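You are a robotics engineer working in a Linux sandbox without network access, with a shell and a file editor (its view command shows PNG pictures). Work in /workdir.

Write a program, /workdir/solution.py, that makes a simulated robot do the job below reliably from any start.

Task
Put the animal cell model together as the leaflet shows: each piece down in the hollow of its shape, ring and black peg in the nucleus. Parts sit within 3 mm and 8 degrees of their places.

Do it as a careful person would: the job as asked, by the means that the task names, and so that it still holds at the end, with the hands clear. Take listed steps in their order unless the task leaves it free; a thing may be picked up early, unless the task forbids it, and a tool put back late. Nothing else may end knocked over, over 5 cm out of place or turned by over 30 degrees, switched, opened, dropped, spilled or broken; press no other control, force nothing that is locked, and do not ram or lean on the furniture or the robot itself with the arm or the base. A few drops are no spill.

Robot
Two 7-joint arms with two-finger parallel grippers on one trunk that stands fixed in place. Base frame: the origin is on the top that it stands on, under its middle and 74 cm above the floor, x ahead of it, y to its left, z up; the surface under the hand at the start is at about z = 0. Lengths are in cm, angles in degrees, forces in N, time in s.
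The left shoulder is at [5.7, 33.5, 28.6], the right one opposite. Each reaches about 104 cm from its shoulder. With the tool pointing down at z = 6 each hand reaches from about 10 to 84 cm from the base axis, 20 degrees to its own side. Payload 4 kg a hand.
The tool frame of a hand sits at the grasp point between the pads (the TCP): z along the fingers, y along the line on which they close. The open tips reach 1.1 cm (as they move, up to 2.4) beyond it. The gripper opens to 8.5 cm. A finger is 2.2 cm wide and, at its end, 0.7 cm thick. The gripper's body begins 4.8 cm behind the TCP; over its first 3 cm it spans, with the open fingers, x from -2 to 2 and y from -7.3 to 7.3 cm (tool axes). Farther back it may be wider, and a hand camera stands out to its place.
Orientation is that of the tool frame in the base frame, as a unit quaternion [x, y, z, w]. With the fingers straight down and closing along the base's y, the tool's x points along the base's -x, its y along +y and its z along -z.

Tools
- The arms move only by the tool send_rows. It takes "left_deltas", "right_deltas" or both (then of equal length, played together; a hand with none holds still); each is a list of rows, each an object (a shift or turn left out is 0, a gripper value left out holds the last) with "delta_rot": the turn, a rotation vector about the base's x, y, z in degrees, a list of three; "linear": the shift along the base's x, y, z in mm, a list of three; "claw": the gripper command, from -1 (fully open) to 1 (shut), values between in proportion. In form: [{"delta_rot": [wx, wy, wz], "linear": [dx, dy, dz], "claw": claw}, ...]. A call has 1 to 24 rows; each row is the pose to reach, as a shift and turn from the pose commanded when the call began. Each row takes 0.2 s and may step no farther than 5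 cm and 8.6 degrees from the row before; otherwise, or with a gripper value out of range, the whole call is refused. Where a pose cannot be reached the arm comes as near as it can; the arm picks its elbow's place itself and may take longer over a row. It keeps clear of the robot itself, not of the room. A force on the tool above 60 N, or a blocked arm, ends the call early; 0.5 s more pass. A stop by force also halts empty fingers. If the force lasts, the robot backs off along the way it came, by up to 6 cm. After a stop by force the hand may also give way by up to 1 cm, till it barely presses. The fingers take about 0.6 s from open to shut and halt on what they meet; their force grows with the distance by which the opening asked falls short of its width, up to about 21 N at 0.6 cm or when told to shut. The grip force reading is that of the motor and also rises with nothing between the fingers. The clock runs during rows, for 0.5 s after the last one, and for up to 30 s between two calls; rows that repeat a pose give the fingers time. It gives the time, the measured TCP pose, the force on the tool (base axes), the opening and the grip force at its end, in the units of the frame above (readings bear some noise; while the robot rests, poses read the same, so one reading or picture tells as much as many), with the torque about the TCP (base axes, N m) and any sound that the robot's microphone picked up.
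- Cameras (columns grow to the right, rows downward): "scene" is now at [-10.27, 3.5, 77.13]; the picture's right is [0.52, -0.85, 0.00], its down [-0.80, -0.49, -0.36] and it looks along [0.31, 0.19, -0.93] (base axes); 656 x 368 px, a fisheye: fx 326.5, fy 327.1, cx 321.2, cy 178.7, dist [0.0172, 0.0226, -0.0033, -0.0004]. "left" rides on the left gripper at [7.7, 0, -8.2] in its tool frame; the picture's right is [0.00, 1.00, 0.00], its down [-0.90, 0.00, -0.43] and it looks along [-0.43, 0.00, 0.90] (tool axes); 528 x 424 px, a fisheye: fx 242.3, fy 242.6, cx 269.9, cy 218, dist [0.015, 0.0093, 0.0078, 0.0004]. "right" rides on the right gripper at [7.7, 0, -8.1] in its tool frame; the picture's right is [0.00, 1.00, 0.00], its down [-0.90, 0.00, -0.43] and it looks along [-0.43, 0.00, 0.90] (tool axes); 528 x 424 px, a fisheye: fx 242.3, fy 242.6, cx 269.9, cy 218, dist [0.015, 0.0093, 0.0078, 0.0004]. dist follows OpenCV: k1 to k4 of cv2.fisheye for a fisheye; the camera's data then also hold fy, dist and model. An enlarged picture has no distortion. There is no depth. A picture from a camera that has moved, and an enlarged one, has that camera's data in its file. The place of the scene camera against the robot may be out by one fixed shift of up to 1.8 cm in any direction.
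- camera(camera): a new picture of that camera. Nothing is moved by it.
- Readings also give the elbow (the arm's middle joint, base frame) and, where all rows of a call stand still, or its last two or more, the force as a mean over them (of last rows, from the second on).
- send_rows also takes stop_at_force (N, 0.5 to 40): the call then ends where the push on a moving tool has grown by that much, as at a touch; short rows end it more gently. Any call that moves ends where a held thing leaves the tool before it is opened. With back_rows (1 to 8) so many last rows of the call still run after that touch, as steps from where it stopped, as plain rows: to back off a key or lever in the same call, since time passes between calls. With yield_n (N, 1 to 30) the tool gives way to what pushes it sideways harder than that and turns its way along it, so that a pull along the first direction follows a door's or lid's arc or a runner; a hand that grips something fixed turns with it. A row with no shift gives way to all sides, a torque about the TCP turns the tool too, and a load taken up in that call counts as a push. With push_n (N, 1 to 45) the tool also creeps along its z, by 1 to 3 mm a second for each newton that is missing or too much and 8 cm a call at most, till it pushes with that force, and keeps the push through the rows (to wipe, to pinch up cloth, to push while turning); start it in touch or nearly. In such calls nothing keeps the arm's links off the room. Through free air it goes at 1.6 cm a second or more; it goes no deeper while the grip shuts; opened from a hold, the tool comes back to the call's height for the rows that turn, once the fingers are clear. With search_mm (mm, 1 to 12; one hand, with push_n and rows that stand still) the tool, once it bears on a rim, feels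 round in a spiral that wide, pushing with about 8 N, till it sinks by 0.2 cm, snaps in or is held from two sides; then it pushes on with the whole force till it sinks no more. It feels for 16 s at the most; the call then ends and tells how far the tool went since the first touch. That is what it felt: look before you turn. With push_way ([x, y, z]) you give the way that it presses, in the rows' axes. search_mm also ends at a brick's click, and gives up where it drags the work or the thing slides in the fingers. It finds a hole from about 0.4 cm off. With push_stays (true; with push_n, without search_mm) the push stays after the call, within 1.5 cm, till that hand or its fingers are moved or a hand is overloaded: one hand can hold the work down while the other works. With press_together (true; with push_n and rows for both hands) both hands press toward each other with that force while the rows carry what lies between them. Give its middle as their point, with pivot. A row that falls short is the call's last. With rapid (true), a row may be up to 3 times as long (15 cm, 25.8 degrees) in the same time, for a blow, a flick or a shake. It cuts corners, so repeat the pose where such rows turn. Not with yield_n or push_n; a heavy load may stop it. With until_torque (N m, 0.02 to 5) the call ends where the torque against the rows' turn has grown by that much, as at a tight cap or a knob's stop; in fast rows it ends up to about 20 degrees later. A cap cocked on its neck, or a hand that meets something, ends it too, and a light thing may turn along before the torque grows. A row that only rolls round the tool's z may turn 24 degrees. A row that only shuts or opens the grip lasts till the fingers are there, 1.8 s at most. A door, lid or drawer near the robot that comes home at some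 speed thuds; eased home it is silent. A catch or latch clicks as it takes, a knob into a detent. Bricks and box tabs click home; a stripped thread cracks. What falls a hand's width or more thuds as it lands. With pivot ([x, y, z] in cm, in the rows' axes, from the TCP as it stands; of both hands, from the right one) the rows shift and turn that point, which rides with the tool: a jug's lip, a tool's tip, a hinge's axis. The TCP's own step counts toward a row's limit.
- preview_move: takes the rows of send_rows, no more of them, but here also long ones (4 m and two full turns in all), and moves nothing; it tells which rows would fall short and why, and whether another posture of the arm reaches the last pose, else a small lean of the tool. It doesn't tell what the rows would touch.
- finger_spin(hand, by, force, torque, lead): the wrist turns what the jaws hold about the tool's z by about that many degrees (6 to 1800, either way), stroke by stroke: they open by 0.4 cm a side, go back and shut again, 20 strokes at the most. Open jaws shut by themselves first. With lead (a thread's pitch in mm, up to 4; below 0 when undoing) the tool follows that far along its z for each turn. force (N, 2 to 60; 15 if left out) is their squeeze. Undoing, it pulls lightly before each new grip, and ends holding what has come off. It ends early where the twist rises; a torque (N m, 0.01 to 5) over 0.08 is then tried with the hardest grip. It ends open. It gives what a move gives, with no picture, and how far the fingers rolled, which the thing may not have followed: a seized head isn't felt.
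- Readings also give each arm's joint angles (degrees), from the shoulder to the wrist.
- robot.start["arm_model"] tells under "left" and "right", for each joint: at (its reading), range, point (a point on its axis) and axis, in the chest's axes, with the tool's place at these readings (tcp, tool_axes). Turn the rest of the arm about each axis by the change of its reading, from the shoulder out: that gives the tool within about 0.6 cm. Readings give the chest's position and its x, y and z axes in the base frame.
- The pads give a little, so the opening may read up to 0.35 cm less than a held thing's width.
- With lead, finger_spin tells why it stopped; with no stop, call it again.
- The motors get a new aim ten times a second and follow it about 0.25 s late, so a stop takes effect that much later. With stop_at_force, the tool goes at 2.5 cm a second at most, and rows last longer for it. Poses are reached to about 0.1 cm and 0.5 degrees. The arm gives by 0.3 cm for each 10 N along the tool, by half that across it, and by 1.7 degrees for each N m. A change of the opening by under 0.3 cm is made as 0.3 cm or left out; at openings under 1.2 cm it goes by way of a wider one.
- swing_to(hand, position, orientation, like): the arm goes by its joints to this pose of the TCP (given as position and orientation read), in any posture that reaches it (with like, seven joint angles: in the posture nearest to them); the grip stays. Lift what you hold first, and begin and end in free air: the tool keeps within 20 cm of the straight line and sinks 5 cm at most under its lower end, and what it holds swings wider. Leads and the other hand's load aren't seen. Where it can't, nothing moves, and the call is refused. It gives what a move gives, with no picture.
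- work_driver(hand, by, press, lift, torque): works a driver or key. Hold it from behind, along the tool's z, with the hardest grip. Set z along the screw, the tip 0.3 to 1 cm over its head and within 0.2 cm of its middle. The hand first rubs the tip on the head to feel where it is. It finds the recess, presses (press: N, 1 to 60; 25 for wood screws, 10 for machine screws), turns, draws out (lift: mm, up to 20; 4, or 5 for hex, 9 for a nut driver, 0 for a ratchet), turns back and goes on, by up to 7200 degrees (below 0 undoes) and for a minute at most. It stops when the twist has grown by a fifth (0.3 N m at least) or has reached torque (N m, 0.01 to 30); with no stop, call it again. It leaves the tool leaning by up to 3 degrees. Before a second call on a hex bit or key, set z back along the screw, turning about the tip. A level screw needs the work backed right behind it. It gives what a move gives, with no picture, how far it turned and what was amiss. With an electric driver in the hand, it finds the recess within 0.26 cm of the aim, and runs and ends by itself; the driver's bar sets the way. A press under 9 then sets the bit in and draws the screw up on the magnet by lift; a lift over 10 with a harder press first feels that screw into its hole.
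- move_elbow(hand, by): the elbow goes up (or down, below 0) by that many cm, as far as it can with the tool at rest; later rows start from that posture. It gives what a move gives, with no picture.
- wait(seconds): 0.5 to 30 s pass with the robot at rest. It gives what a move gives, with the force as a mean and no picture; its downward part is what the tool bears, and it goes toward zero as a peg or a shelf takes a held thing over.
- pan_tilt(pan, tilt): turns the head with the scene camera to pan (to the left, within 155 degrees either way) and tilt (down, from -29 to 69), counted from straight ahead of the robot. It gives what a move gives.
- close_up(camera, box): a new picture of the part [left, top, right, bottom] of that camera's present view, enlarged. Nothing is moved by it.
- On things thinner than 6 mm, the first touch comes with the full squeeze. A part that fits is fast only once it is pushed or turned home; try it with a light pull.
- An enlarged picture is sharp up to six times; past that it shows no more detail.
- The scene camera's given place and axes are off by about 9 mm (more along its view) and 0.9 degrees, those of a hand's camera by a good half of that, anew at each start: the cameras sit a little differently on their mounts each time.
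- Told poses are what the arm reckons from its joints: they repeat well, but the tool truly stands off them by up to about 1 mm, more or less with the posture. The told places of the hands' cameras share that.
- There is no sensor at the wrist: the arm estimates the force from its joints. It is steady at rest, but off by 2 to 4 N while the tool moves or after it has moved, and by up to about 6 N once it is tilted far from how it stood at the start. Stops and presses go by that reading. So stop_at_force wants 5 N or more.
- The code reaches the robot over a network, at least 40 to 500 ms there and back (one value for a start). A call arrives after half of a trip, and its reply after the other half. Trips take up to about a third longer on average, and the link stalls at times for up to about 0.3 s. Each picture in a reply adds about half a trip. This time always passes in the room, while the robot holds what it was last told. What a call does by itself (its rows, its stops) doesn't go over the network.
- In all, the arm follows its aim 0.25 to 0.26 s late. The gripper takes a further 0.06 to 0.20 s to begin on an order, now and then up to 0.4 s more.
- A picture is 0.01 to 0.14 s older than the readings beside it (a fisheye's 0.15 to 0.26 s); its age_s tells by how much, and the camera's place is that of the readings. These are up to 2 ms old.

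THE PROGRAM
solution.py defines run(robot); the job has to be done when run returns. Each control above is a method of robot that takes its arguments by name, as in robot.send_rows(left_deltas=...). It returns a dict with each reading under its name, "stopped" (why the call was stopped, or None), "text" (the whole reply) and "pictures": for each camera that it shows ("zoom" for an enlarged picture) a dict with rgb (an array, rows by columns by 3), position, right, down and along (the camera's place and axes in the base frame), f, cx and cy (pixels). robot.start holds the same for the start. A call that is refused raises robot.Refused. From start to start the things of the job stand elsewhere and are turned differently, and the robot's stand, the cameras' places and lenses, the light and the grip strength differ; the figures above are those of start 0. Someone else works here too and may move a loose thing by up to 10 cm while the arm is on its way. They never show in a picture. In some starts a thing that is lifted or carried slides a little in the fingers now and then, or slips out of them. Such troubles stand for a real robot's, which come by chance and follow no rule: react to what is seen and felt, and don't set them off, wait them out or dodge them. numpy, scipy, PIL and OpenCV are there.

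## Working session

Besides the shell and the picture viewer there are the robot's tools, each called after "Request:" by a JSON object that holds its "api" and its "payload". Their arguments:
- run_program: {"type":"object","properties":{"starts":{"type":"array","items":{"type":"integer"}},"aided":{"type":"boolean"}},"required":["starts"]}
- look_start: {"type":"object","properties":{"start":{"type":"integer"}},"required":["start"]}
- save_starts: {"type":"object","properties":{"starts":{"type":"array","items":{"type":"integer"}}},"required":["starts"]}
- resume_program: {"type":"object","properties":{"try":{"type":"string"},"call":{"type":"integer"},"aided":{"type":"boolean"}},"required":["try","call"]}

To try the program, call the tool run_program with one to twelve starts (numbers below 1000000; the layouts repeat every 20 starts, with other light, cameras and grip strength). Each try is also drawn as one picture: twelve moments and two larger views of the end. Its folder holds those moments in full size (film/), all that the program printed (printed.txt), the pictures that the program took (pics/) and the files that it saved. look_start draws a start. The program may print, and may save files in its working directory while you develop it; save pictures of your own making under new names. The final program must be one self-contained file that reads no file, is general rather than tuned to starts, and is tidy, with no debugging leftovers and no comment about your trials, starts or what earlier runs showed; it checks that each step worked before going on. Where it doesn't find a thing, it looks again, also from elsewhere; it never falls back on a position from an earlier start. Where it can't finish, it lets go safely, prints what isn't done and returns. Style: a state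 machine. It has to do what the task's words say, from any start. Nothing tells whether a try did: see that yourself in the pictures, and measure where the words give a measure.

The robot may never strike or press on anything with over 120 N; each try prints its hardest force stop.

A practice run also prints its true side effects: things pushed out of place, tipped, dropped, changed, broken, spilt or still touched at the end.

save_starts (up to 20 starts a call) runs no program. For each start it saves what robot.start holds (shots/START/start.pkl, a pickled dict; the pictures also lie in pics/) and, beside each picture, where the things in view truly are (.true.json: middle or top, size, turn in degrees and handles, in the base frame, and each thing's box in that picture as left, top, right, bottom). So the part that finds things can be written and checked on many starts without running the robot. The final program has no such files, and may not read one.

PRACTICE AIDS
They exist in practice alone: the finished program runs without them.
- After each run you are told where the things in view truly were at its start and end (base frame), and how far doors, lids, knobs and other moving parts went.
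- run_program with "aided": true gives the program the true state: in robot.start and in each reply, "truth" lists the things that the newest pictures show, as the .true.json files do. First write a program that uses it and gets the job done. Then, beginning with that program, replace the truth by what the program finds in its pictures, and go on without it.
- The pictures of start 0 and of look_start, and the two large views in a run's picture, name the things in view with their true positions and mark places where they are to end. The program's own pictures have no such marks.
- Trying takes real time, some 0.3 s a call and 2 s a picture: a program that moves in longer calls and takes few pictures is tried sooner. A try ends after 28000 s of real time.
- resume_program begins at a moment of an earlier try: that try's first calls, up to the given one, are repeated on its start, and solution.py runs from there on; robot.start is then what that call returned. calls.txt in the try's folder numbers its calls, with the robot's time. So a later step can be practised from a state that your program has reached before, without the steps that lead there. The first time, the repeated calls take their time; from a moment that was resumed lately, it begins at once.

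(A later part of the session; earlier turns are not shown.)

```bash
cd /workdir && cat src/c_view.py
```

```text
# ---------------------------------------------------------------------------------------------
# Pictures
# ---------------------------------------------------------------------------------------------

def camera_pose(picture):
    axes = np.array([picture["right"], picture["down"], picture["along"]], float).T
    return make_pose(Rotation.from_matrix(axes).as_matrix(), picture["position"])


def ramp(value, low, high):
    """0 at low, 1 at high, linear between."""
    return np.clip((value - low) / (high - low), 0, 1)


def sample(image, pixels, interpolation=cv2.INTER_LINEAR):
    pixels = np.asarray(pixels, np.float32)
    flat = pixels.reshape(-1, 2)
    padded = np.resize(flat, (-(-len(flat) // 256), 256, 2))
    values = cv2.remap(image, padded, None, interpolation, borderMode=cv2.BORDER_REPLICATE)
    return values.reshape(-1, *image.shape[2:])[:len(flat)].reshape(pixels.shape[:-1] + image.shape[2:])


def disc(diameter):
    return cv2.getStructuringElement(cv2.MORPH_ELLIPSE, (int(diameter) | 1,) * 2)


def contours_of(mask):
    return cv2.findContours(mask, cv2.RETR_EXTERNAL, cv2.CHAIN_APPROX_NONE)[0]


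@dataclass
class Camera:
    """What calibration finds: the correction of a camera's told pose, and the gains that undo its cast."""
    correction: np.ndarray = field(default_factory=lambda: np.eye(4))
    gains: np.ndarray = field(default_factory=lambda: np.ones(3, np.float32))


class View:
    """An enlarged picture from a hand's camera, with the camera's and the hand's pose."""

    def __init__(self, picture, camera, tool, opening):
        self.picture, self.gains = picture, camera.gains
        self.rgb = np.asarray(picture["rgb"])
        self.focal, self.centre = picture["f"], np.array([picture["cx"], picture["cy"]])
        self.size = np.array(self.rgb.shape[1::-1])
        self.told = camera_pose(picture)
        self.pose = self.told @ camera.correction
        self.tool, self.opening = tool, opening
        self.maps, self.patches = {}, {}

    def through(self, camera):
        """The same picture under another calibration."""
        return View(self.picture, camera, self.tool, self.opening)

    @property
    def eye(self):
        return self.pose[:3, 3]

    def project(self, points):
        local = (points - self.eye) @ self.pose[:3, :3]
        return local[..., :2] / np.maximum(local[..., 2:], 0.1) * self.focal + self.centre

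    def rays(self, pixels):
        flat = (np.asarray(pixels, float) - self.centre) / self.focal
        return unit(np.concatenate([flat, np.ones_like(flat[..., :1])], -1) @ self.pose[:3, :3].T)

    def on_level(self, pixels, z):
        rays = self.rays(pixels)
        return self.eye + rays * (z - self.eye[2]) / np.minimum(rays[..., 2:], -0.01)

    def scale(self, point):
        """Pixels per cm at this point."""
        return self.focal / max((point - self.eye) @ self.pose[:3, 2], 1.0)

    def shows(self, points, border=3, margin=0.1):
        """Which points lie in the picture and are not behind the hand."""
        pixels = self.project(points)
        inside = ((pixels > border) & (pixels < self.size - 1 - border)).all(-1)
        to_tool = inverse(self.tool)
        inside[inside] = ~Gripper.hides(apply(to_tool, self.eye), apply(to_tool, points[inside]),
                                        self.opening, margin)
        return inside

    @cached_property
    def smooth(self):
        image = cv2.GaussianBlur(self.rgb.astype(np.float32), (0, 0), 1.0)
        return image * (1 + (self.gains - 1) * ramp(image.min(2, keepdims=True), 255, 225))

    @cached_property
    def logarithm(self):
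        return np.log(self.smooth + 15)

    @cached_property
    def hsv(self):
        return np.moveaxis(cv2.cvtColor(cv2.GaussianBlur(self.smooth, (0, 0), 0.8) + 1, cv2.COLOR_RGB2HSV), -1, 0)

    @cached_property
    def greenness(self):
        """About 0.01 on a board and 0.12 on the table."""
        r, g, b = np.moveaxis(cv2.GaussianBlur(self.smooth, (0, 0), 1.5) + 4, -1, 0)
        return 1 - (0.6 * r + 0.4 * b) / g

    @cached_property
    def middle_scale(self):
        return self.scale(self.on_level(self.size / 2, 2.0))

    def likeness(self, kind):
        """For each pixel, how much its colour is that of this kind of piece, from 0 to 1."""
        if kind not in self.maps:
            hue, saturation, value = self.hsv
            if kind is PEG:
                shade, dull = value / np.median(value), ramp(saturation, 0.4, 0.32)
                violet = ramp(self.greenness, -0.015, -0.035) * ramp(np.abs(hue - 295), 62, 52)
                by_others = self.grown(self.thick(violet * np.maximum(ramp(shade, 0.9, 1.1), 1 - dull), 0.3), 1.2)
                violet *= dull * ramp(shade + 0.45 * by_others, 1.1, 0.95)
                black = dull * ramp(shade, 0.41, 0.35) * ramp(self.greenness, 0.07, 0.05)
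                result = np.maximum(violet, black * self.grown(self.thick(violet, 0.3), 1.5))
            elif kind.tint:
                low, high, outer, inner = kind.tint
                off = np.abs(wrapped(hue - (low + high) / 2)) - (high - low) / 2
                least = outer + (inner - outer) * ramp(off, 0, (low - high) / 3)
                result = ramp(off, 2, -2) * ramp(saturation, 0.8 * least, 1.2 * least)
                if kind is RING:
                    result *= ramp(saturation, 0.34, 0.28)
            else:
                grey = ramp(self.greenness, 0.095, 0.065) * ramp(saturation, 0.2, 0.15)
                grey *= 1 - ramp(self.greenness, -0.03, -0.06) * (hue > 200)
                light = value / np.where(saturation > 0.22, 1.9, 1 - 0.32 * grey)
                small = cv2.resize(light, None, fx=4 / self.middle_scale, fy=4 / self.middle_scale)
                around = cv2.medianBlur(np.clip(small / 1.5, 0, 255).astype(np.uint8), 37) * 1.5
                result = grey * ramp(light / cv2.resize(around + 1, light.shape[::-1]), 1.15, 1.55)
            self.maps[kind] = (result * self.open_area).astype(np.float32)
        return self.maps[kind]

    def cover(self, solid, pose):
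        """The pixels that a piece at this pose covers."""
        area = np.zeros(self.size[::-1], np.uint8)
        for z in np.linspace(-1, 1, 14) * (solid.height / 2 - 0.08):
            cv2.fillPoly(area, [self.project(apply(pose, at_height(solid.outline.points, z))).astype(np.int32)], 1)
        return cv2.morphologyEx(area, cv2.MORPH_CLOSE, disc(0.25 * self.middle_scale))

    def hull_of(self, points):
        """The pixels that a convex thing covers, given by points on it."""
        area = np.zeros(self.size[::-1], np.uint8)
        points = points[(points - self.eye) @ self.pose[:3, 2] > 1]
        if len(points) > 2:
            cv2.fillConvexPoly(area, cv2.convexHull(self.project(points).astype(np.int32)), 1)
        return area

    def grown(self, area, by):
        return cv2.dilate(area, disc(2 * by * self.middle_scale))

    def thick(self, area, least):
        """The parts of an area that are at least so many cm wide."""
        return cv2.morphologyEx((area > 0.5).astype(np.uint8), cv2.MORPH_OPEN, disc(least * self.middle_scale))

    @cached_property
    def open_area(self):
        """The pixels that the hand leaves free."""
        boxes = np.vstack([Gripper.finger_boxes(self.opening), Gripper.PALM_BOXES[:1]])
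        return sum(self.hull_of(apply(self.tool, box_points(low - 0.15, high + 0.15, 2.0))) for low, high in boxes) == 0

    @cached_property
    def cream(self):
        """The pixels that have the colour of the body's top."""
        r, g, b = np.moveaxis(self.smooth + 4, -1, 0)
        tinted = (g > 0.77 * r) & (g < 1.02 * r) & (b > 0.5 * g) & (b < 0.94 * g) & (g > 60)
        window = int(np.clip(3 * self.middle_scale, 9, 201)) | 1
        brightest = cv2.dilate(np.where(tinted, g, 0), np.ones((window, window), np.uint8))
        return tinted & (g > 0.66 * brightest)


@dataclass
class Fit:
    """A thing's pose, how well the pictures bear it out (0 to 1), and by how many edge points."""
    pose: np.ndarray
    quality: float
    count: int


def hidden(view, points, solids, reach=6.0):
    """Which points are behind one of the solids, given as (solid, pose)."""
    rays = points[:, None] + unit(view.eye - points)[:, None] * np.arange(0.15, reach, 0.3)[:, None]
    result = np.zeros(len(points), bool)
    for solid, pose in solids:
        near = np.linalg.norm(points - pose[:3, 3], axis=1) < reach + solid.radius
        if near.any():
            result[near] |= solid.distance(apply(inverse(pose), rays[near])).min(1) < -0.02
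    return result


def image_motion(view, points, normals, about):
    """How far points move along normals in the picture (px) for a step of nudged() about a centre."""
    local = (points - view.eye) @ view.pose[:3, :3]
    gradient = np.c_[normals, -(normals * local[:, :2]).sum(1) / local[:, 2]] * view.focal / local[:, 2:]
    gradient = gradient @ view.pose[:3, :3].T
    return np.c_[gradient, np.cross(points - about, gradient)]


def profiles(image, pixels, normals, reach, width=2):
    """Samples along the normals from -reach to reach px, each a mean along the edge."""
    steps, across = np.arange(-reach, reach + 1), np.arange(-width, width + 1) * 1.5
    tangents = normals[:, ::-1] * (-1, 1)
    places = (pixels[:, None, None] + normals[:, None, None] * steps[:, None, None]
              + tangents[:, None, None] * across[:, None])
    return sample(image, places).mean(2)


def peak_of(values, allowed=True):
    """For each row, the column of its highest allowed value, to a fraction."""
    k = np.clip(np.where(allowed, values, -np.inf).argmax(1), 1, values.shape[1] - 2)
    before, at, after = (values[np.arange(len(k)), k + d] for d in (-1, 0, 1))
    return k + np.clip(0.5 * (after - before) / np.maximum(2 * at - before - after, 1e-9), -0.5, 0.5)


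# ---------------------------------------------------------------------------------------------
# Finding the body, and calibrating a hand's camera on it
# ---------------------------------------------------------------------------------------------

LIP_BLUR = 0.5  # px by which blur draws a hollow's thin lip toward its dark inside
ON_TABLE, UNCALIBRATED = (9, 9, 0.001, 0.001, 0.001, 20), (9, 9, 9, 20, 20, 20)  # leeways of the body's pose


def search_body(view, cell=0.4):
    """The body's rough pose, by matching its top with the cream in the picture."""
    low, count = np.array([-14.0, -50.0]), (220, 260)
    grid = np.dstack(np.meshgrid(*(np.arange(n) for n in count))) * cell + low
    pixels = view.project(np.dstack([grid, np.full(grid.shape[:2], Body.TOP)]))
    evidence = np.where(view.open_area, np.where(view.cream, 1, -1), 0).astype(np.float32)
    evidence = cv2.remap(cv2.blur(evidence, (3, 3)), pixels.astype(np.float32), None, cv2.INTER_LINEAR)
    half = int(17.5 / cell)
    patch = np.dstack(np.meshgrid(*[np.arange(-half, half + 1) * cell] * 2))
    best = (-np.inf, None)
    for yaw in range(0, 360, 3):
        local = patch @ turn(Z_AXIS, yaw)[:2, :2]
        edge = BODY.plate.distance(local)
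        template = np.where(edge < 0, np.where(BODY.from_hollows(local) < Body.LIP, -1.5, 1), -1.0 * (edge < 2))
        scores = cv2.matchTemplate(evidence, template.astype(np.float32), cv2.TM_CCORR)
        _, score, _, corner = cv2.minMaxLoc(scores)
        if score > best[0]:
            best = (score, flat_pose(*((np.array(corner) + half) * cell + low), 0, yaw))
    return best[1]


def body_edges(view, pose, reach, solids=()):
    """Where the cream top ends, near the edges expected at this pose.

    Returns the model's points, the normals in the picture, the pixels found, and how many were sought.
    """
    points = apply(pose, BODY.edge_points)
    outward = BODY.edge_outward @ pose[:3, :3].T
    index = np.flatnonzero(view.shows(points - 0.2 * outward, 6, 0.25) & view.shows(points, 6, 0.25))
    for solid, place in solids:  # the lips of filled hollows lie in shadow
        index = index[solid.distance(apply(inverse(place), points[index] - (0, 0, 0.5))) > 0.45]
    index = index[~hidden(view, points[index] - 0.2 * outward[index], solids)]
    index = index[~hidden(view, points[index] + 0.05 * outward[index], solids)]
    if not len(index):
        return np.zeros((0, 3)), np.zeros((0, 2)), np.zeros((0, 2)), 0
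    points, outward = points[index], outward[index]
    pixels = view.project(points)
    along = unit(view.project(points + 0.01 * np.cross(Z_AXIS, outward)) - pixels)
    normals = along[:, ::-1] * (1, -1)
    normals *= np.sign((normals * (view.project(points + 0.01 * outward) - pixels)).sum(1))[:, None]
    scale = view.scale(points.mean(0))
    lead = max(4, int(0.1 * scale))
    span = int(reach * scale) + 2 + lead
    green = profiles(view.smooth[..., 1], pixels, normals, span, 1)
    cream = profiles(view.cream.astype(np.float32), pixels, normals, span, 1)
    ratio = green[:, lead:] / (green[:, :-lead] + 1)
    crossing = (ratio[:, 1:] < 0.82) & (ratio[:, :-1] >= 0.82) & (cream[:, 1:-lead] > 0.6)
    k = np.where(crossing, np.abs(np.arange(crossing.shape[1]) + lead - span), np.inf).argmin(1)
    found = crossing[np.arange(len(k)), k]
    columns = np.arange(green.shape[1]) - (k + lead)[:, None]
    offset = peak_of(-np.gradient(green, axis=1), (columns >= 0) & (columns <= 3)) - span
    offset -= LIP_BLUR * BODY.on_lip[index]
    return BODY.edge_points[index][found], normals[found], (pixels + normals * offset[:, None])[found], len(index)


def stiffness_of(leeway):
    return (0.1 / np.r_[leeway[:3], np.radians(leeway[3:])]) ** 2


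def robust_step(motion, offsets, spread, stiffness, pull, weights=1.0):
    """The step that best explains the offsets, with outliers beyond the spread weighed down."""
    step = np.zeros(motion.shape[1])
    for _ in range(6):
        weight = weights / (1 + ((offsets - motion @ step) / spread) ** 2) ** 2
        step = np.linalg.solve((motion.T * weight) @ motion + np.diag(stiffness),
                               (motion.T * weight) @ offsets + stiffness * pull)
        spread = spread * 0.9
    return step


def refine_body(views, pose, solids, reaches, leeway=ON_TABLE):
    """Fits the body to its edges. leeway: how far it may be from this pose, in cm and degrees."""
    expected, stiffness = pose, stiffness_of(leeway)
    for reach in reaches:
        motion, offsets, sought = [], [], 0
        for view in views:
            model, normals, pixels, count = body_edges(view, pose, reach, solids)
            points = apply(pose, model)
            scale = view.scale(points.mean(0)) if len(points) else 1.0
            motion.append(image_motion(view, points, normals, pose[:3, 3]) / scale)
            offsets.append(((pixels - view.project(points)) * normals).sum(1) / scale)
            sought += count
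        motion, offsets = np.vstack(motion), np.concatenate(offsets)
        step = robust_step(motion, offsets, reach, stiffness, difference(expected, pose))
        pose = nudged(pose, step)
    fitting = int((np.abs(offsets - motion @ step) < 0.06).sum())
    return Fit(pose, fitting / max(sought, 1), fitting)


TABLE_COLOUR = np.array([0.905, 1, 0.875], np.float32)


def colour_gains(views, body):
    """The gains that give the table round the body its proper colour."""
    points = apply(body, at_height(BODY.plate.middles + 2 * BODY.plate.normals, 0))
    points = [points[view.shows(points) & ~hidden(view, points, [(BODY, body)])] for view in views]
    colours = np.vstack([sample(view.smooth, view.project(seen)) for view, seen in zip(views, points) if len(seen)]) + 1
    colours = colours / colours[:, 1:2]
    table = colours[colours[:, 0] + colours[:, 2] < 1.9]
    return TABLE_COLOUR / np.median(table, 0) if len(table) > 20 else np.ones(3, np.float32)


def calibrate(sightings):
    """A camera's calibration, the body's pose, and the error left (cm).

    A sighting is a view and the body's pose in all six freedoms as that view alone shows it.
    """
    found = [body_edges(view, pose, 0.1)[:3] for view, pose in sightings]
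    first = sightings[0][1]

    def unpack(x):
        return nudged(np.eye(4), x[:6]), flat_pose(*x[6:])

    def errors(x):
        correction, body = unpack(x)
        parts = [x[:3] * 0.3, x[3:6] * 15, [x[8] * 5]]
        for (view, _), (model, normals, pixels) in zip(sightings, found):
            local = apply(inverse(view.told @ correction) @ body, model)
            miss = local[:, :2] / local[:, 2:] * view.focal + view.centre - pixels
            parts.append(0.06 * np.arcsinh((miss * normals).sum(1) * local[:, 2] / view.focal / 0.06))
        return np.concatenate(parts)

    fit = least_squares(errors, np.r_[np.zeros(6), first[:2, 3], 0, yaw_of(first)], x_scale="jac")
    correction, body = unpack(fit.x)
    gains = colour_gains([view for view, _ in sightings], body)
    return Camera(correction, gains), body, float(np.median(np.abs(fit.fun)))


def search_leaflet(views):
    """The leaflet's pose from the lower edges of its paper, and how much of them the views bear out."""
    across, up = np.arange(-20.0, 21, 2), np.arange(1.0, 16, 1.5)

    def border(inset):
        side = np.full(len(up), Leaflet.WIDTH / 2 - inset)
        return Leaflet.on_face(np.r_[across, side, -side], np.r_[np.full(len(across), inset + 0.35), up, up])

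    papers = []
    for view in views:
        _, saturation, value = view.hsv
        table = np.median(value[view.greenness >= np.percentile(view.greenness, 85)])
        paper = ramp(view.greenness, 0.08, 0.04) * ramp(saturation, 0.32, 0.22) * ramp(value / table, 0.78, 0.95)
        papers.append(np.pad(np.where(view.open_area, paper, np.nan), 1, constant_values=np.nan).astype(np.float32))
    best = np.array([50.0, 5.0, 0.0])
    for spans, steps, inset in (((14, 22, 12), (0.8, 0.8, 3), 0.7), ((1, 1, 3), (0.2, 0.2, 0.5), 0.2)):
        grid = best + np.array(list(product(*(np.arange(-a, a + 0.01, b) for a, b in zip(spans, steps)))))
        turns = Rotation.from_rotvec(np.radians(grid[:, 2:]) * Z_AXIS).as_matrix().transpose(0, 2, 1)
        inner, outer = (border(d) @ turns + at_height(grid[:, :2], 0)[:, None] for d in (inset, -inset))
        contrast = np.array([sample(paper, view.project(inner) + 1) - sample(paper, view.project(outer) + 1)
                             for view, paper in zip(views, papers)])
        k = np.nansum(contrast, (0, 2)).argmax()
        best, share = grid[k], np.nan_to_num(contrast[:, k]).max(0).mean()
    return flat_pose(*best[:2], 0, best[2]), float(share)
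```

```bash
cd /workdir && cat src/d_pieces.py src/f_scene.py
```

```text
# ---------------------------------------------------------------------------------------------
# Finding the pieces
# ---------------------------------------------------------------------------------------------

@dataclass(eq=False)
class Blob:
    """A patch in a view that has the colour and about the size of a kind of piece.

    whole: neither the hand nor the picture's border cuts it. weight: how much it looks like the piece.
    """
    kind: Kind
    view: View
    contour: np.ndarray
    whole: bool
    weight: float = 1.0

    @property
    def middle(self):
        return (self.contour.min(0) + self.contour.max(0)) / 2

    def misses(self, point):
        """How far from a point the line of sight to the blob passes."""
        return float(np.linalg.norm(np.cross(self.view.rays(self.middle), point - self.view.eye)))


def patch_mask(view, kind):
    """The pixels of a kind's colour, with its marks filled in and thin things left out."""
    if kind not in view.patches:
        mask = (view.likeness(kind) > 0.5).astype(np.uint8)
        mask = cv2.morphologyEx(mask, cv2.MORPH_CLOSE, disc((0.3 if kind.marked else 0.08) * view.middle_scale))
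        if kind.marked:
            largest = 60 * view.middle_scale ** 2
            cv2.fillPoly(mask, [contour for contour in contours_of(mask) if cv2.contourArea(contour) < largest], 1)
        view.patches[kind] = view.thick(mask, 0.35)
    return view.patches[kind]


def credibility(view, kind, area):
    """How far an area of a kind's colour can be trusted not to be the floor, a hollow or another piece's shade."""
    hue, saturation, value = view.hsv
    inside, around = area > 0, (view.grown(area, 0.8) > area) & view.open_area
    if not around.any():
        return 0.0
    trust = ramp(np.mean((hue[around] < 50) & (saturation[around] > 0.4) & ~view.cream[around]), 0.8, 0.2)
    if kind is MITOCHONDRION:
        trust *= ramp(np.percentile(saturation[inside], 80), 0.52, 0.64)
    elif kind is VACUOLE:
        trust *= ramp(np.percentile(saturation[inside], 80), 0.15, 0.08)
    elif kind is RING:
        trust *= ramp(np.percentile(value[inside], 80) / np.median(value), 0.6, 0.85)
    elif kind is PEG:
        trust *= 0.2 + 0.8 * ramp(np.mean((view.greenness[around] < -0.04) & (hue[around] > 240)), 0.4, 0.15)
        trust *= ramp(np.median(view.greenness[inside]), -0.025, -0.055)
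    return trust * view.likeness(kind)[inside].mean()


def credible_patches(view, kind, masked):
    """The pixels that seem to show a piece of this kind, whole or in part, apart from the masked ones."""
    count, parts = cv2.connectedComponents(patch_mask(view, kind) & ~masked)
    return np.isin(parts, [k for k in range(1, count) if credibility(view, kind, (parts == k).astype(np.uint8)) > 0.15])


def blobs_in(view, kind, masked):
    """The blobs of a kind in a view, apart from the masked pixels."""
    mask = view.thick(patch_mask(view, kind) & ~masked, 0.35)
    solid, blobs = kind.solid, []
    face = cv2.contourArea(solid.outline.points.astype(np.float32))
    inner = cv2.erode(view.open_area.astype(np.uint8), disc(5), borderValue=0)
    for contour in contours_of(mask):
        blob = Blob(kind, view, contour[:, 0].astype(float), inner[contour[:, 0, 1], contour[:, 0, 0]].all())
        point = view.on_level(blob.middle, 2.5)
        facing = unit(point - view.eye) @ view.pose[:3, 2]
        area = cv2.contourArea(contour) * facing / view.scale(point) ** 2
        length = max(cv2.minAreaRect(contour)[1]) * facing / view.scale(point)
        least = min(face, 2 * solid.height)
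        if 0.4 * least < area < 1.4 * face + 2.5 * solid.radius * solid.height and length < 2.6 * solid.radius:
            filled = cv2.fillPoly(np.zeros_like(mask), [contour], 1)
            width = 2 * cv2.distanceTransform(filled, cv2.DIST_L2, 3).max() / view.scale(point)
            size = min(area / face, 1) * ramp(width / solid.thickness, 0.5, 0.85)
            blob.weight = credibility(view, kind, filled) * size * (1 if blob.whole else 0.4) + 0.01
            blobs.append(blob)
    return blobs


def meeting_point(blobs):
    """The point nearest to the lines of sight to these blobs, and how far they pass from it."""
    rays = [blob.view.rays(blob.middle) for blob in blobs]
    across = [np.eye(3) - np.outer(ray, ray) for ray in rays]
    level = 0.002 * np.outer(Z_AXIS, Z_AXIS)
    pull = sum(a @ blob.view.eye for a, blob in zip(across, blobs))
    point = np.linalg.solve(sum(across) + level, pull + level @ (0, 0, 2))
    return point, max(np.linalg.norm(a @ (point - blob.view.eye)) for a, blob in zip(across, blobs))


@lru_cache(maxsize=None)
def postures(kind):
    """Orientations all round, and for each its sort: 0 upright, 1 upside down, 2 on a side, 3 askew."""
    span = 360 / kind.symmetry if kind.symmetry else 1
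    ups, sorts = [Z_AXIS, -Z_AXIS], [0, 1]
    for up in kind.solid.rests[bearing_of(kind.solid.rests) % 360 < span]:
        if all(angle_between(up, other) > 12 for other in ups):
            ups.append(up)
            sorts.append(2)
    for lean in range(15, 180, 15):
        for bearing in np.linspace(0, span, int(span * np.sin(np.radians(lean)) / 20) + 1, endpoint=False):
            ups.append(turn(Z_AXIS, bearing) @ turn(Y_AXIS, lean) @ Z_AXIS)
            sorts.append(3)
    yaws = np.array([turn(Z_AXIS, yaw) for yaw in range(0, 360, 12)])
    return np.vstack([yaws @ shortest_turn(up, Z_AXIS) for up in ups]), np.repeat(sorts, len(yaws))


def likely_poses(blobs):
    """Rough poses whose silhouettes reach as far in each direction as the blobs do."""
    kind, ways = blobs[0].kind, oval(1, 1, 20)
    centre = meeting_point(blobs)[0]
    turns, sorts = postures(kind)
    hull = kind.solid.hull[::len(kind.solid.hull) // 130 + 1].astype(np.float32)
    points = hull @ turns.transpose(0, 2, 1).astype(np.float32) + centre
    misses, motions = [], []
    for blob in blobs:
        view, scale = blob.view, blob.view.scale(centre)
        reach = (view.project(points).astype(np.float32) @ ways.T.astype(np.float32)).max(1)
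        misses.append(((blob.contour @ ways.T).max(0) - reach) / scale)
        motions.append(image_motion(view, np.tile(centre, (len(ways), 1)), ways, centre)[:, :3] / scale)
    misses, motion = np.hstack(misses), np.vstack(motions)
    shifts = np.linalg.solve(motion.T @ motion + 0.05 * np.eye(3), motion.T @ misses.T).T
    cost = np.abs(misses - shifts @ motion.T).mean(1)
    chosen = []
    for sort, count in ((0, 3), (1, 3), (2, 4), (3, 5)):
        order = np.flatnonzero((sorts == sort) & (cost < 1.6 * cost.min() + (0.25 if sort == 0 else 0.05)))
        picked = []
        for k in order[np.argsort(cost[order])][:120]:
            pose = make_pose(turns[k], centre + shifts[k])
            if len(picked) < count and all(turn_between(kind, pose, other) > 25 for other in chosen + picked):
                picked.append(pose)
        chosen += picked
    return chosen


def turn_between(kind, a, b):
    """The angle between two poses of a piece, apart from the turns under which it stays the same."""
    if not kind.symmetry:
        angle = angle_between(a[:3, 2], b[:3, 2])
        return min(angle, 180 - angle) if kind.reversible else angle
    relative = a[:3, :3].T @ b[:3, :3]
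    spins = np.arange(kind.symmetry) * 2 * np.pi / kind.symmetry
    trace = (relative[0, 0] + relative[1, 1]) * np.cos(spins) + (relative[1, 0] - relative[0, 1]) * np.sin(spins)
    return float(np.degrees(np.arccos(np.clip((trace.max() + relative[2, 2] - 1) / 2, -1, 1))))


def piece_edges(view, kind, pose, reach, solids):
    """How far (cm) the edges found lie from those of the piece at this pose, their motion and strength.

    Also tells which of them are silhouette.
    """
    solid = kind.solid
    index, outer = solid.edges_from(apply(inverse(pose), view.eye), creases=reach < 0.1)
    points = apply(pose, solid.points[index])
    seen = view.shows(points, 4, 0.15)
    seen[seen] = ~hidden(view, points[seen], solids)
    index, outer, points = index[seen], outer[seen], points[seen]
    if not len(index):
        return np.zeros(0), np.zeros((0, 6)), np.zeros(0), np.zeros(0, bool)
    pixels, scale = view.project(points), view.scale(pose[:3, 3])
    normals = unit(view.project(points + 0.01 * solid.tangents[index] @ pose[:3, :3].T) - pixels)[:, ::-1] * (1, -1)
    outward = view.project(points + 0.01 * (solid.face_a + solid.face_b)[index] @ pose[:3, :3].T) - pixels
    normals *= np.where((normals * outward).sum(1) < 0, -1, 1)[:, None]
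    span = int(reach * scale) + 2
    change = np.gradient(profiles(view.logarithm, pixels, normals, span + 4), axis=1)[:, 4:-4]
    change = np.linalg.norm(change - change.mean(2, keepdims=True) * np.where(outer, 0.6, 0)[:, None, None], axis=2)
    likeness = profiles(view.likeness(kind), pixels, normals, span + 4)
    drop = np.clip(likeness[:, :-8] - likeness[:, 8:], 0, 1)
    strength = change * np.where(outer[:, None], (0.25 + 0.75 * drop) * (1 - 0.8 * likeness[:, 8:]), 0.5)
    nearness = np.exp(-0.5 * (np.arange(-span, span + 1) / span) ** 2)
    rough = (strength * nearness).argmax(1)
    peak = peak_of(change, np.abs(np.arange(2 * span + 1) - rough[:, None]) <= 1)
    weight = np.minimum(strength[np.arange(len(rough)), rough] / 0.012, 1) * (np.abs(rough - span) < span)
    return (peak - span) / scale, image_motion(view, points, normals, pose[:3, 3]) / scale, weight, outer


def refine_piece(views, kind, pose, solids=(), reaches=(0.4, 0.25, 0.15, 0.08, 0.06), expected=None,
                 axes=np.eye(3), leeway=(3, 3, 3, 40, 40, 40)):
    """Fits a piece to its edges. leeway: how far it may be from the expected pose, in cm and degrees about axes."""
    expected = pose if expected is None else expected
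    frame, stiffness = np.kron(np.eye(2), axes), stiffness_of(leeway)
    for reach in reaches:
        offsets, motion, weights, outer = (np.concatenate(part) for part in
                                           zip(*(piece_edges(view, kind, pose, reach, solids) for view in views)))
        step = frame @ robust_step(motion @ frame, offsets, max(reach, 0.07), stiffness,
                                   difference(expected, pose) @ frame, weights * np.where(outer, 1, 0.4))
        pose = nudged(pose, step)
    if outer.sum() < 8:
        return Fit(pose, 0.0, 0)
    agreement = weights * np.exp(-((offsets - motion @ step) / 0.05) ** 2)
    return Fit(pose, float(np.average(agreement, weights=np.where(outer, 1, 0.25))), int(outer.sum()))


def refine_held(view, kind, pose, solids):
    """Fits a piece in the fingers, where it may have slid or swivelled."""
    tool = view.tool
    refine = partial(refine_piece, [view], kind, solids=solids, axes=tool[:3, :3])
    fit = refine(pose, reaches=(0.2, 0.12, 0.08, 0.06), leeway=(0.1, 0.1, 0.1, 1, 4, 1.5))
    if fit.quality > 0.75:
        return fit
    pads = tool @ make_pose(position=(0, 0, Gripper.reach(view.opening) - Gripper.PAD_HALF_WIDTH))
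    starts = [shifted(pads @ make_pose(turn(Y_AXIS, swivel)) @ inverse(pads) @ pose, (0, 0, -slide))
              for swivel in (0, -12, 12, -26, 26) for slide in (-0.4, 0, 0.4, 0.9)]
    others = [refine(start, reaches=(0.3, 0.2, 0.12, 0.08, 0.06), leeway=(0.4, 0.1, 0.4, 1, 10, 1.5))
              for start in starts]
    return max([fit] + others, key=lambda other: other.quality + 0.06 * (other is fit)
               - 0.06 * np.linalg.norm(other.pose[:3, 3] - pose[:3, 3]))


def looks_like_top(view, kind, points):
    """Whether these points of a piece's end show its pale marks, or else the lip of its bore."""
    pixels = view.project(points)
    if kind.marked:
        palest, usual = np.percentile(sample(np.ascontiguousarray(view.hsv[1]), pixels), (1.5, 85))
        return palest < 0.78 * usual
    slope = np.hypot(*np.gradient(view.logarithm.mean(2)))
    return np.percentile(sample(slope, pixels), 92) * view.scale(points.mean(0)) > 0.9


def shows_top(views, kind, pose, solids):
    """Whether the views agree that the piece's top is where the pose has it; None if they cannot tell."""
    if kind.reversible or not (kind.marked or kind.solid.bore):
        return None
    outline, votes = kind.solid.outline, []
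    face = np.argwhere(outline.table[::2, ::2] < -0.3)[:, ::-1] * 2 * Outline.CELL + outline.origin
    face = face[::len(face) // 500 + 1]
    for view in views:
        facing = unit(view.eye - pose[:3, 3]) @ pose[:3, 2]
        points = apply(pose, at_height(face, np.sign(facing) * kind.solid.height / 2))
        patch = cv2.erode(patch_mask(view, kind), disc(0.3 * view.middle_scale))
        on_patch = sample(patch, view.project(points), cv2.INTER_NEAREST) > 0
        points = points[on_patch & view.shows(points) & ~hidden(view, points, solids)]
        if abs(facing) > 0.35 and len(points) > 0.7 * len(face) and view.scale(pose[:3, 3]) > 20:
            votes.append(facing if looks_like_top(view, kind, points) else -facing)
    return bool(sum(votes) > 0) if votes else None


def fit_piece(blobs, solids, tumbled):
    """The best fit of the piece that these blobs show, in whatever way it lies.

    tumbled: whether it may well be upside down.
    """
    kind, views = blobs[0].kind, [blob.view for blob in blobs]

    def finished(pose):
        fit = refine_piece(views, kind, pose, solids, (0.15, 0.08, 0.06))
        score = fit.quality + 0.04 * (lean_of(fit.pose) < 25) + 0.035 * (tumbled and lean_of(fit.pose) > 155)
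        for blob in blobs:
            beyond = cv2.distanceTransform(1 - blob.view.cover(kind.solid, fit.pose), cv2.DIST_L2, 3)
            score -= 0.5 * np.mean(sample(beyond, blob.contour) > 0.15 * blob.view.middle_scale) / len(blobs)
        return score + {True: 0.1, None: 0, False: -0.15}[shows_top(views, kind, fit.pose, solids)], fit

    rough = [refine_piece(views, kind, pose, solids, (0.45, 0.3, 0.2, 0.12)) for pose in likely_poses(blobs)]
    least = 0.6 * max(fit.quality for fit in rough)
    best = max((finished(fit.pose) for fit in rough if fit.quality >= least), key=itemgetter(0))
    best = max(best, finished(best[1].pose @ make_pose(turn(Y_AXIS, 180))), key=itemgetter(0))[1]
    if kind.reversible and best.pose[2, 2] < 0:
        best.pose = best.pose @ make_pose(turn(X_AXIS, 180))
    if lean_of(best.pose) < 9:
        upright = make_pose(shortest_turn(best.pose[:3, 2], Z_AXIS) @ best.pose[:3, :3], best.pose[:3, 3])
        fit = refine_piece(views, kind, upright, solids, (0.15, 0.08, 0.06), leeway=(3, 3, 3, 0.1, 0.1, 40))
        if fit.quality > best.quality - 0.05:
            return fit
    return best


# ---------------------------------------------------------------------------------------------
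# What is known of the table
# ---------------------------------------------------------------------------------------------

@dataclass(frozen=True)
class Slot:
    """The place of one piece in the model."""
    kind: Kind
    index: int

    @property
    def sunk(self):
        """How deep the piece stands in it."""
        return self.kind.host.solid.bore[1] if self.kind.host else Body.TOP - Body.FLOOR

    @property
    def pose(self):
        """The piece's pose in the body's frame."""
        if self.kind.host:
            host, solid = Slot(self.kind.host, 0), self.kind.host.solid
            return shifted(host.pose, (0, 0, solid.height / 2 - self.sunk + self.kind.solid.height / 2))
        x, y, yaw = self.kind.hollows[self.index]
        return flat_pose(x, y, Body.FLOOR + self.kind.solid.height / 2, yaw)


SLOTS = [Slot(kind, index) for kind in LEAFLET_ORDER for index in range(kind.count)]


class Ground:
    """A map of the table: where the boards lie, and how high the loose pieces stand."""
    CELL, CORNER, SHAPE = 0.25, np.array([-4.0, -76.0]), (640, 330)
    LEVELS = (1.0, 1.7, 2.4, 3.1, 3.7)
    TABLE, BOARD, PIECE, OWN = 1, 2, 3, 4

    def __init__(self):
        self.places = np.dstack(np.meshgrid(*(np.arange(n) for n in self.SHAPE[::-1]))) * self.CELL + self.CORNER
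        self.surface = np.zeros(self.SHAPE, np.uint8)
        self.tops = np.zeros(self.SHAPE, np.float32)
        self.seen = np.zeros(self.SHAPE, bool)
        self.floor = self.height = np.full(self.SHAPE, BOARD_TOP, np.float32)

    def labels(self, view, masked, kinds, own):
        """For each pixel what it shows, or 0; and the same for the bare ground alone."""
        hue, saturation, _ = view.hsv
        pieces = np.max([credible_patches(view, kind, masked) for kind in kinds], 0)
        bare = np.select([(view.greenness > 0.075) & (hue > 70) & (hue < 180),
                          (view.greenness < 0.055) & (saturation < 0.2)], [self.TABLE, self.BOARD]).astype(np.uint8)
        bare = cv2.medianBlur(bare, 5)
        labels = np.where(pieces, self.PIECE, bare).astype(np.uint8)
        if own:
            labels[view.grown(view.cover(*own), 0.25) > 0] = self.OWN
        free = view.open_area & (masked == 0)
        return labels * free, bare * (free & (view.grown((labels > self.BOARD).astype(np.uint8), 0.4) == 0))

    def update(self, views, masks, kinds, own=None):
        """Takes in what the views show together.

        kinds: those that may lie about. own: the solid and pose of a piece that is left out.
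        """
        def read(view, image, z):
            pixels = view.project(np.dstack([self.places, np.full(self.SHAPE, z)]).astype(np.float32))
            return cv2.remap(image, pixels.astype(np.float32), None, cv2.INTER_NEAREST)

        labels, bare = zip(*(self.labels(view, masked, kinds, own) for view, masked in zip(views, masks)))
        for view, image in zip(views, bare):
            surface = read(view, image, BOARD_TOP / 2)
            self.surface = np.where(surface > 0, surface, self.surface)
        for level in self.LEVELS:
            shown = np.array([read(view, image, level) for view, image in zip(views, labels)])
            empty = ((shown == self.TABLE) | (shown == self.BOARD)).any(0)
            if level == self.LEVELS[0]:
                standing = (shown == self.PIECE).any(0)
                self.tops[shown.any(0)] = 0
                self.seen |= shown.any(0)
            standing &= ~empty
            self.tops[standing] = level + 0.4
        self.tops *= ndimage.binary_opening(self.tops > 0, np.ones((2, 2)))
        grey = cv2.morphologyEx((self.surface == self.BOARD).astype(np.uint8), cv2.MORPH_OPEN, disc(5))
        boards = np.zeros(self.SHAPE, np.uint8)
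        for contour in contours_of(grey):
            if cv2.contourArea(contour) * self.CELL ** 2 > 60:
                cv2.fillConvexPoly(boards, cv2.boxPoints(cv2.minAreaRect(contour)).round().astype(np.int32), 1)
        self.floor = cv2.medianBlur(boards & (self.surface != self.TABLE), 5).astype(np.float32) * BOARD_TOP
        self.height = cv2.dilate(np.maximum(self.floor, self.tops), np.ones((3, 3), np.uint8))

    def cells(self, points):
        index = ((points[..., :2] - self.CORNER) / self.CELL + 0.5).astype(int)
        return np.clip(index[..., 1], 0, self.SHAPE[0] - 1), np.clip(index[..., 0], 0, self.SHAPE[1] - 1)

    def distance(self, points):
        return points[..., 2] - self.height[self.cells(points)]

    def from_edge(self, points):
        """How far points lie inside the part of the table that has been seen."""
        low, high = np.percentile(self.places[self.surface == self.TABLE], (0.2, 99.8), axis=0)
        return np.minimum(points[..., :2] - low, high - points[..., :2]).min(-1)


@dataclass(eq=False)
class Sighting:
    """Where a loose piece seems to be, and how likely that is."""
    kind: Kind
    point: np.ndarray
    weight: float


class Scene:
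    """The body, the leaflet, the seated and the loose pieces, and the robot's own stand."""
    ABOVE_PIECES = 7.8

    def __init__(self, shoulders):
        self.body = self.leaflet = None
        self.seated = {}
        self.sightings = []
        self.ground = Ground()
        self.posts = [(0, 0, 6.5, 100)] + [(x, y, 5.5, z + 7) for x, y, z in shoulders]

    @property
    def travel_level(self):
        return self.ABOVE_PIECES if self.leaflet is not None else Leaflet.HEIGHT + 1

    @property
    def carry_level(self):
        """A held piece goes no higher than it has to, so as not to fall far if it slips."""
        tops = [pose[2, 3] + slot.kind.solid.height / 2 for slot, pose in self.seated.items()]
        return min(max(tops + [BOARD_TOP + PEG.solid.height]) + 1.2, self.ABOVE_PIECES)

    def vacant(self, kind):
        return [slot for slot in SLOTS if slot.kind is kind and slot not in self.seated]

    @property
    def loose_kinds(self):
        return [kind for kind in LEAFLET_ORDER if self.vacant(kind)]

    def solids(self, apart_from=None):
        """The body and the seated pieces, as (solid, pose)."""
        return [(BODY, self.body)] + [(slot.kind.solid, self.body @ pose)
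                                      for slot, pose in self.seated.items() if slot != apart_from]

    def from_fixtures(self, points):
        """The room that points have from the leaflet and from the robot's posts."""
        room = np.min([np.maximum(np.hypot(points[..., 0] - x, points[..., 1] - y) - radius, points[..., 2] - top)
                       for x, y, radius, top in self.posts], 0)
        if self.leaflet is None:
            return room
        margin = np.minimum(points[..., 2] / 12, 1.5)
        return np.minimum(room, Leaflet.distance(apply(inverse(self.leaflet), points)) - margin)

    def headroom(self, points, level):
        """The room that points have in travel, where they stay above a level."""
        return np.minimum(points[..., 2] - level + 0.1, self.from_fixtures(points))

    def clearance(self, points):
        """The room that points have down among the pieces."""
        room = np.minimum(self.ground.distance(points), self.from_fixtures(points))
        low = points[:, 2] < 8.5
        for solid, pose in self.solids():
            near = low & (np.linalg.norm(points - pose[:3, 3], axis=1) < solid.radius + 1)
            if near.any():
                distance = solid.distance(apply(inverse(pose), points[near])) - (0 if solid is BODY else 0.05)
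                room[near] = np.minimum(room[near], distance)
        return room

    def body_cover(self, view):
        rim = BODY.plate.middles + (Body.RIM + 0.15) * BODY.plate.normals
        return view.hull_of(apply(self.body, np.vstack([at_height(rim, 0), at_height(rim, Body.TOP)])))

    def fixtures_cover(self, view):
        """The pixels that show the leaflet or the robot's posts."""
        across, up = np.meshgrid(np.linspace(-21.3, 21.3, 12), np.linspace(0, 31, 9))
        area = view.hull_of(apply(self.leaflet, Leaflet.on_face(across.ravel(), up.ravel())))
        for x, y, radius, top in self.posts:
            area |= view.hull_of(np.vstack([at_height(oval(radius - 1, radius - 1, 16) + (x, y), z)
                                            for z in np.linspace(0, min(top, 50), 10)]))
        return area

    def seated_covers(self, view):
        """For each seated piece in the view, its kind and the pixels that show it."""
        places = [(slot.kind, self.body @ pose) for slot, pose in self.seated.items()]
        return [(kind, view.grown(view.cover(kind.solid, place), 0.25)) for kind, place in places
                if view.shows(place[None, :3, 3], -kind.solid.radius * view.middle_scale)[0]]

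    def blobs(self, view, kinds):
        """The blobs of loose pieces of these kinds."""
        fixtures, seated, blobs = self.fixtures_cover(view), self.seated_covers(view), []
        inside = view.hull_of(apply(self.body, at_height(BODY.plate.middles - 0.3 * BODY.plate.normals, Body.TOP)))
        wall = self.body_cover(view) & ~inside & (view.hsv[1] < 0.72)
        for kind in kinds:
            masks = [fixtures] + [area for other, area in seated if other is kind or kind is VACUOLE]
            masks += [wall] * (kind in (CENTROSOME, MITOCHONDRION))
            blobs += blobs_in(view, kind, np.max(masks, 0))
        return blobs

    def map_ground(self, views, own=None):
        masks = [np.max([self.fixtures_cover(view), self.body_cover(view)]
                        + [area for _, area in self.seated_covers(view)], 0) for view in views]
        self.ground.update(views, masks, self.loose_kinds, own)

    def notice(self, view):
        """Notes the loose pieces that a view shows."""
        for blob in self.blobs(view, self.loose_kinds):
            point = view.on_level(blob.middle, 2.0)
            if BODY.plate.distance(apply(inverse(self.body), point)) < 0:
                point = view.on_level(blob.middle, Body.TOP + 1)
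            self.remember(blob.kind, point, blob.weight)

    def remember(self, kind, point, weight):
        for known in self.sightings:
            if known.kind is kind and np.linalg.norm(known.point[:2] - point[:2]) < 2.0:
                known.point = (known.weight * known.point + weight * point) / (known.weight + weight)
                known.weight += weight
                return
        self.sightings.append(Sighting(kind, point, weight))

    def forget(self, kind, pose):
        """Drops the sightings that belong to a piece at this pose."""
        def belongs(sighting):
            gap = kind.solid.distance(apply(inverse(pose), np.r_[sighting.point[:2], pose[2, 3]]))
            return gap < (2.0 if sighting.kind is kind else 0.3)

        self.sightings = [sighting for sighting in self.sightings if not belongs(sighting)]

    def is_in(self, slot, pose):
        """Whether a piece at this pose sits in this slot."""
        place = self.body @ slot.pose
        offset = pose[:3, 3] - place[:3, 3]
        return bool(np.linalg.norm(offset[:2]) < (0.36 if slot.kind.host else 0.28) and abs(offset[2]) < 0.3
                    and turn_between(slot.kind, pose, place) < 7.5)

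    def seat(self, slot, pose):
        local = inverse(self.body) @ pose
        self.seated[slot] = shifted(slot.pose, np.r_[np.clip(local[:2, 3] - slot.pose[:2, 3], -0.2, 0.2), 0])
        self.forget(slot.kind, pose)

    def allows(self, solid, pose):
        """Whether a piece can be at this pose without standing in the table, the body or a seated piece."""
        points = apply(pose, solid.surface)
        depths = [other.distance(apply(inverse(place), points)).min() for other, place in self.solids()]
        return min(depths + [points[:, 2].min()]) > -0.55

    def fit_body(self, views, solids=()):
        """Fits the body afresh to views from near."""
        return refine_body(views, self.body, self.solids()[1:] + list(solids), (0.6, 0.35, 0.2, 0.1),
                           (0.5, 0.5, 0.1, 0.001, 0.001, 1))

    def free_ground(self):
        """For each cell of the ground how much room there is round it; none at the edges of the boards."""
        ground = self.ground
        places = np.dstack([ground.places, np.full(ground.SHAPE, 0.5)])
        taken = (ground.tops > 0) | ~ground.seen | (self.from_fixtures(places) < 3)
        taken |= BODY.plate.distance(apply(inverse(self.body), places)) < 1
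        edge = cv2.morphologyEx(ground.floor, cv2.MORPH_GRADIENT, disc(3)) > 0
        room, flat = (ndimage.distance_transform_edt(~area) * ground.CELL for area in (taken, edge))
        return room * (flat > 0.8)
```

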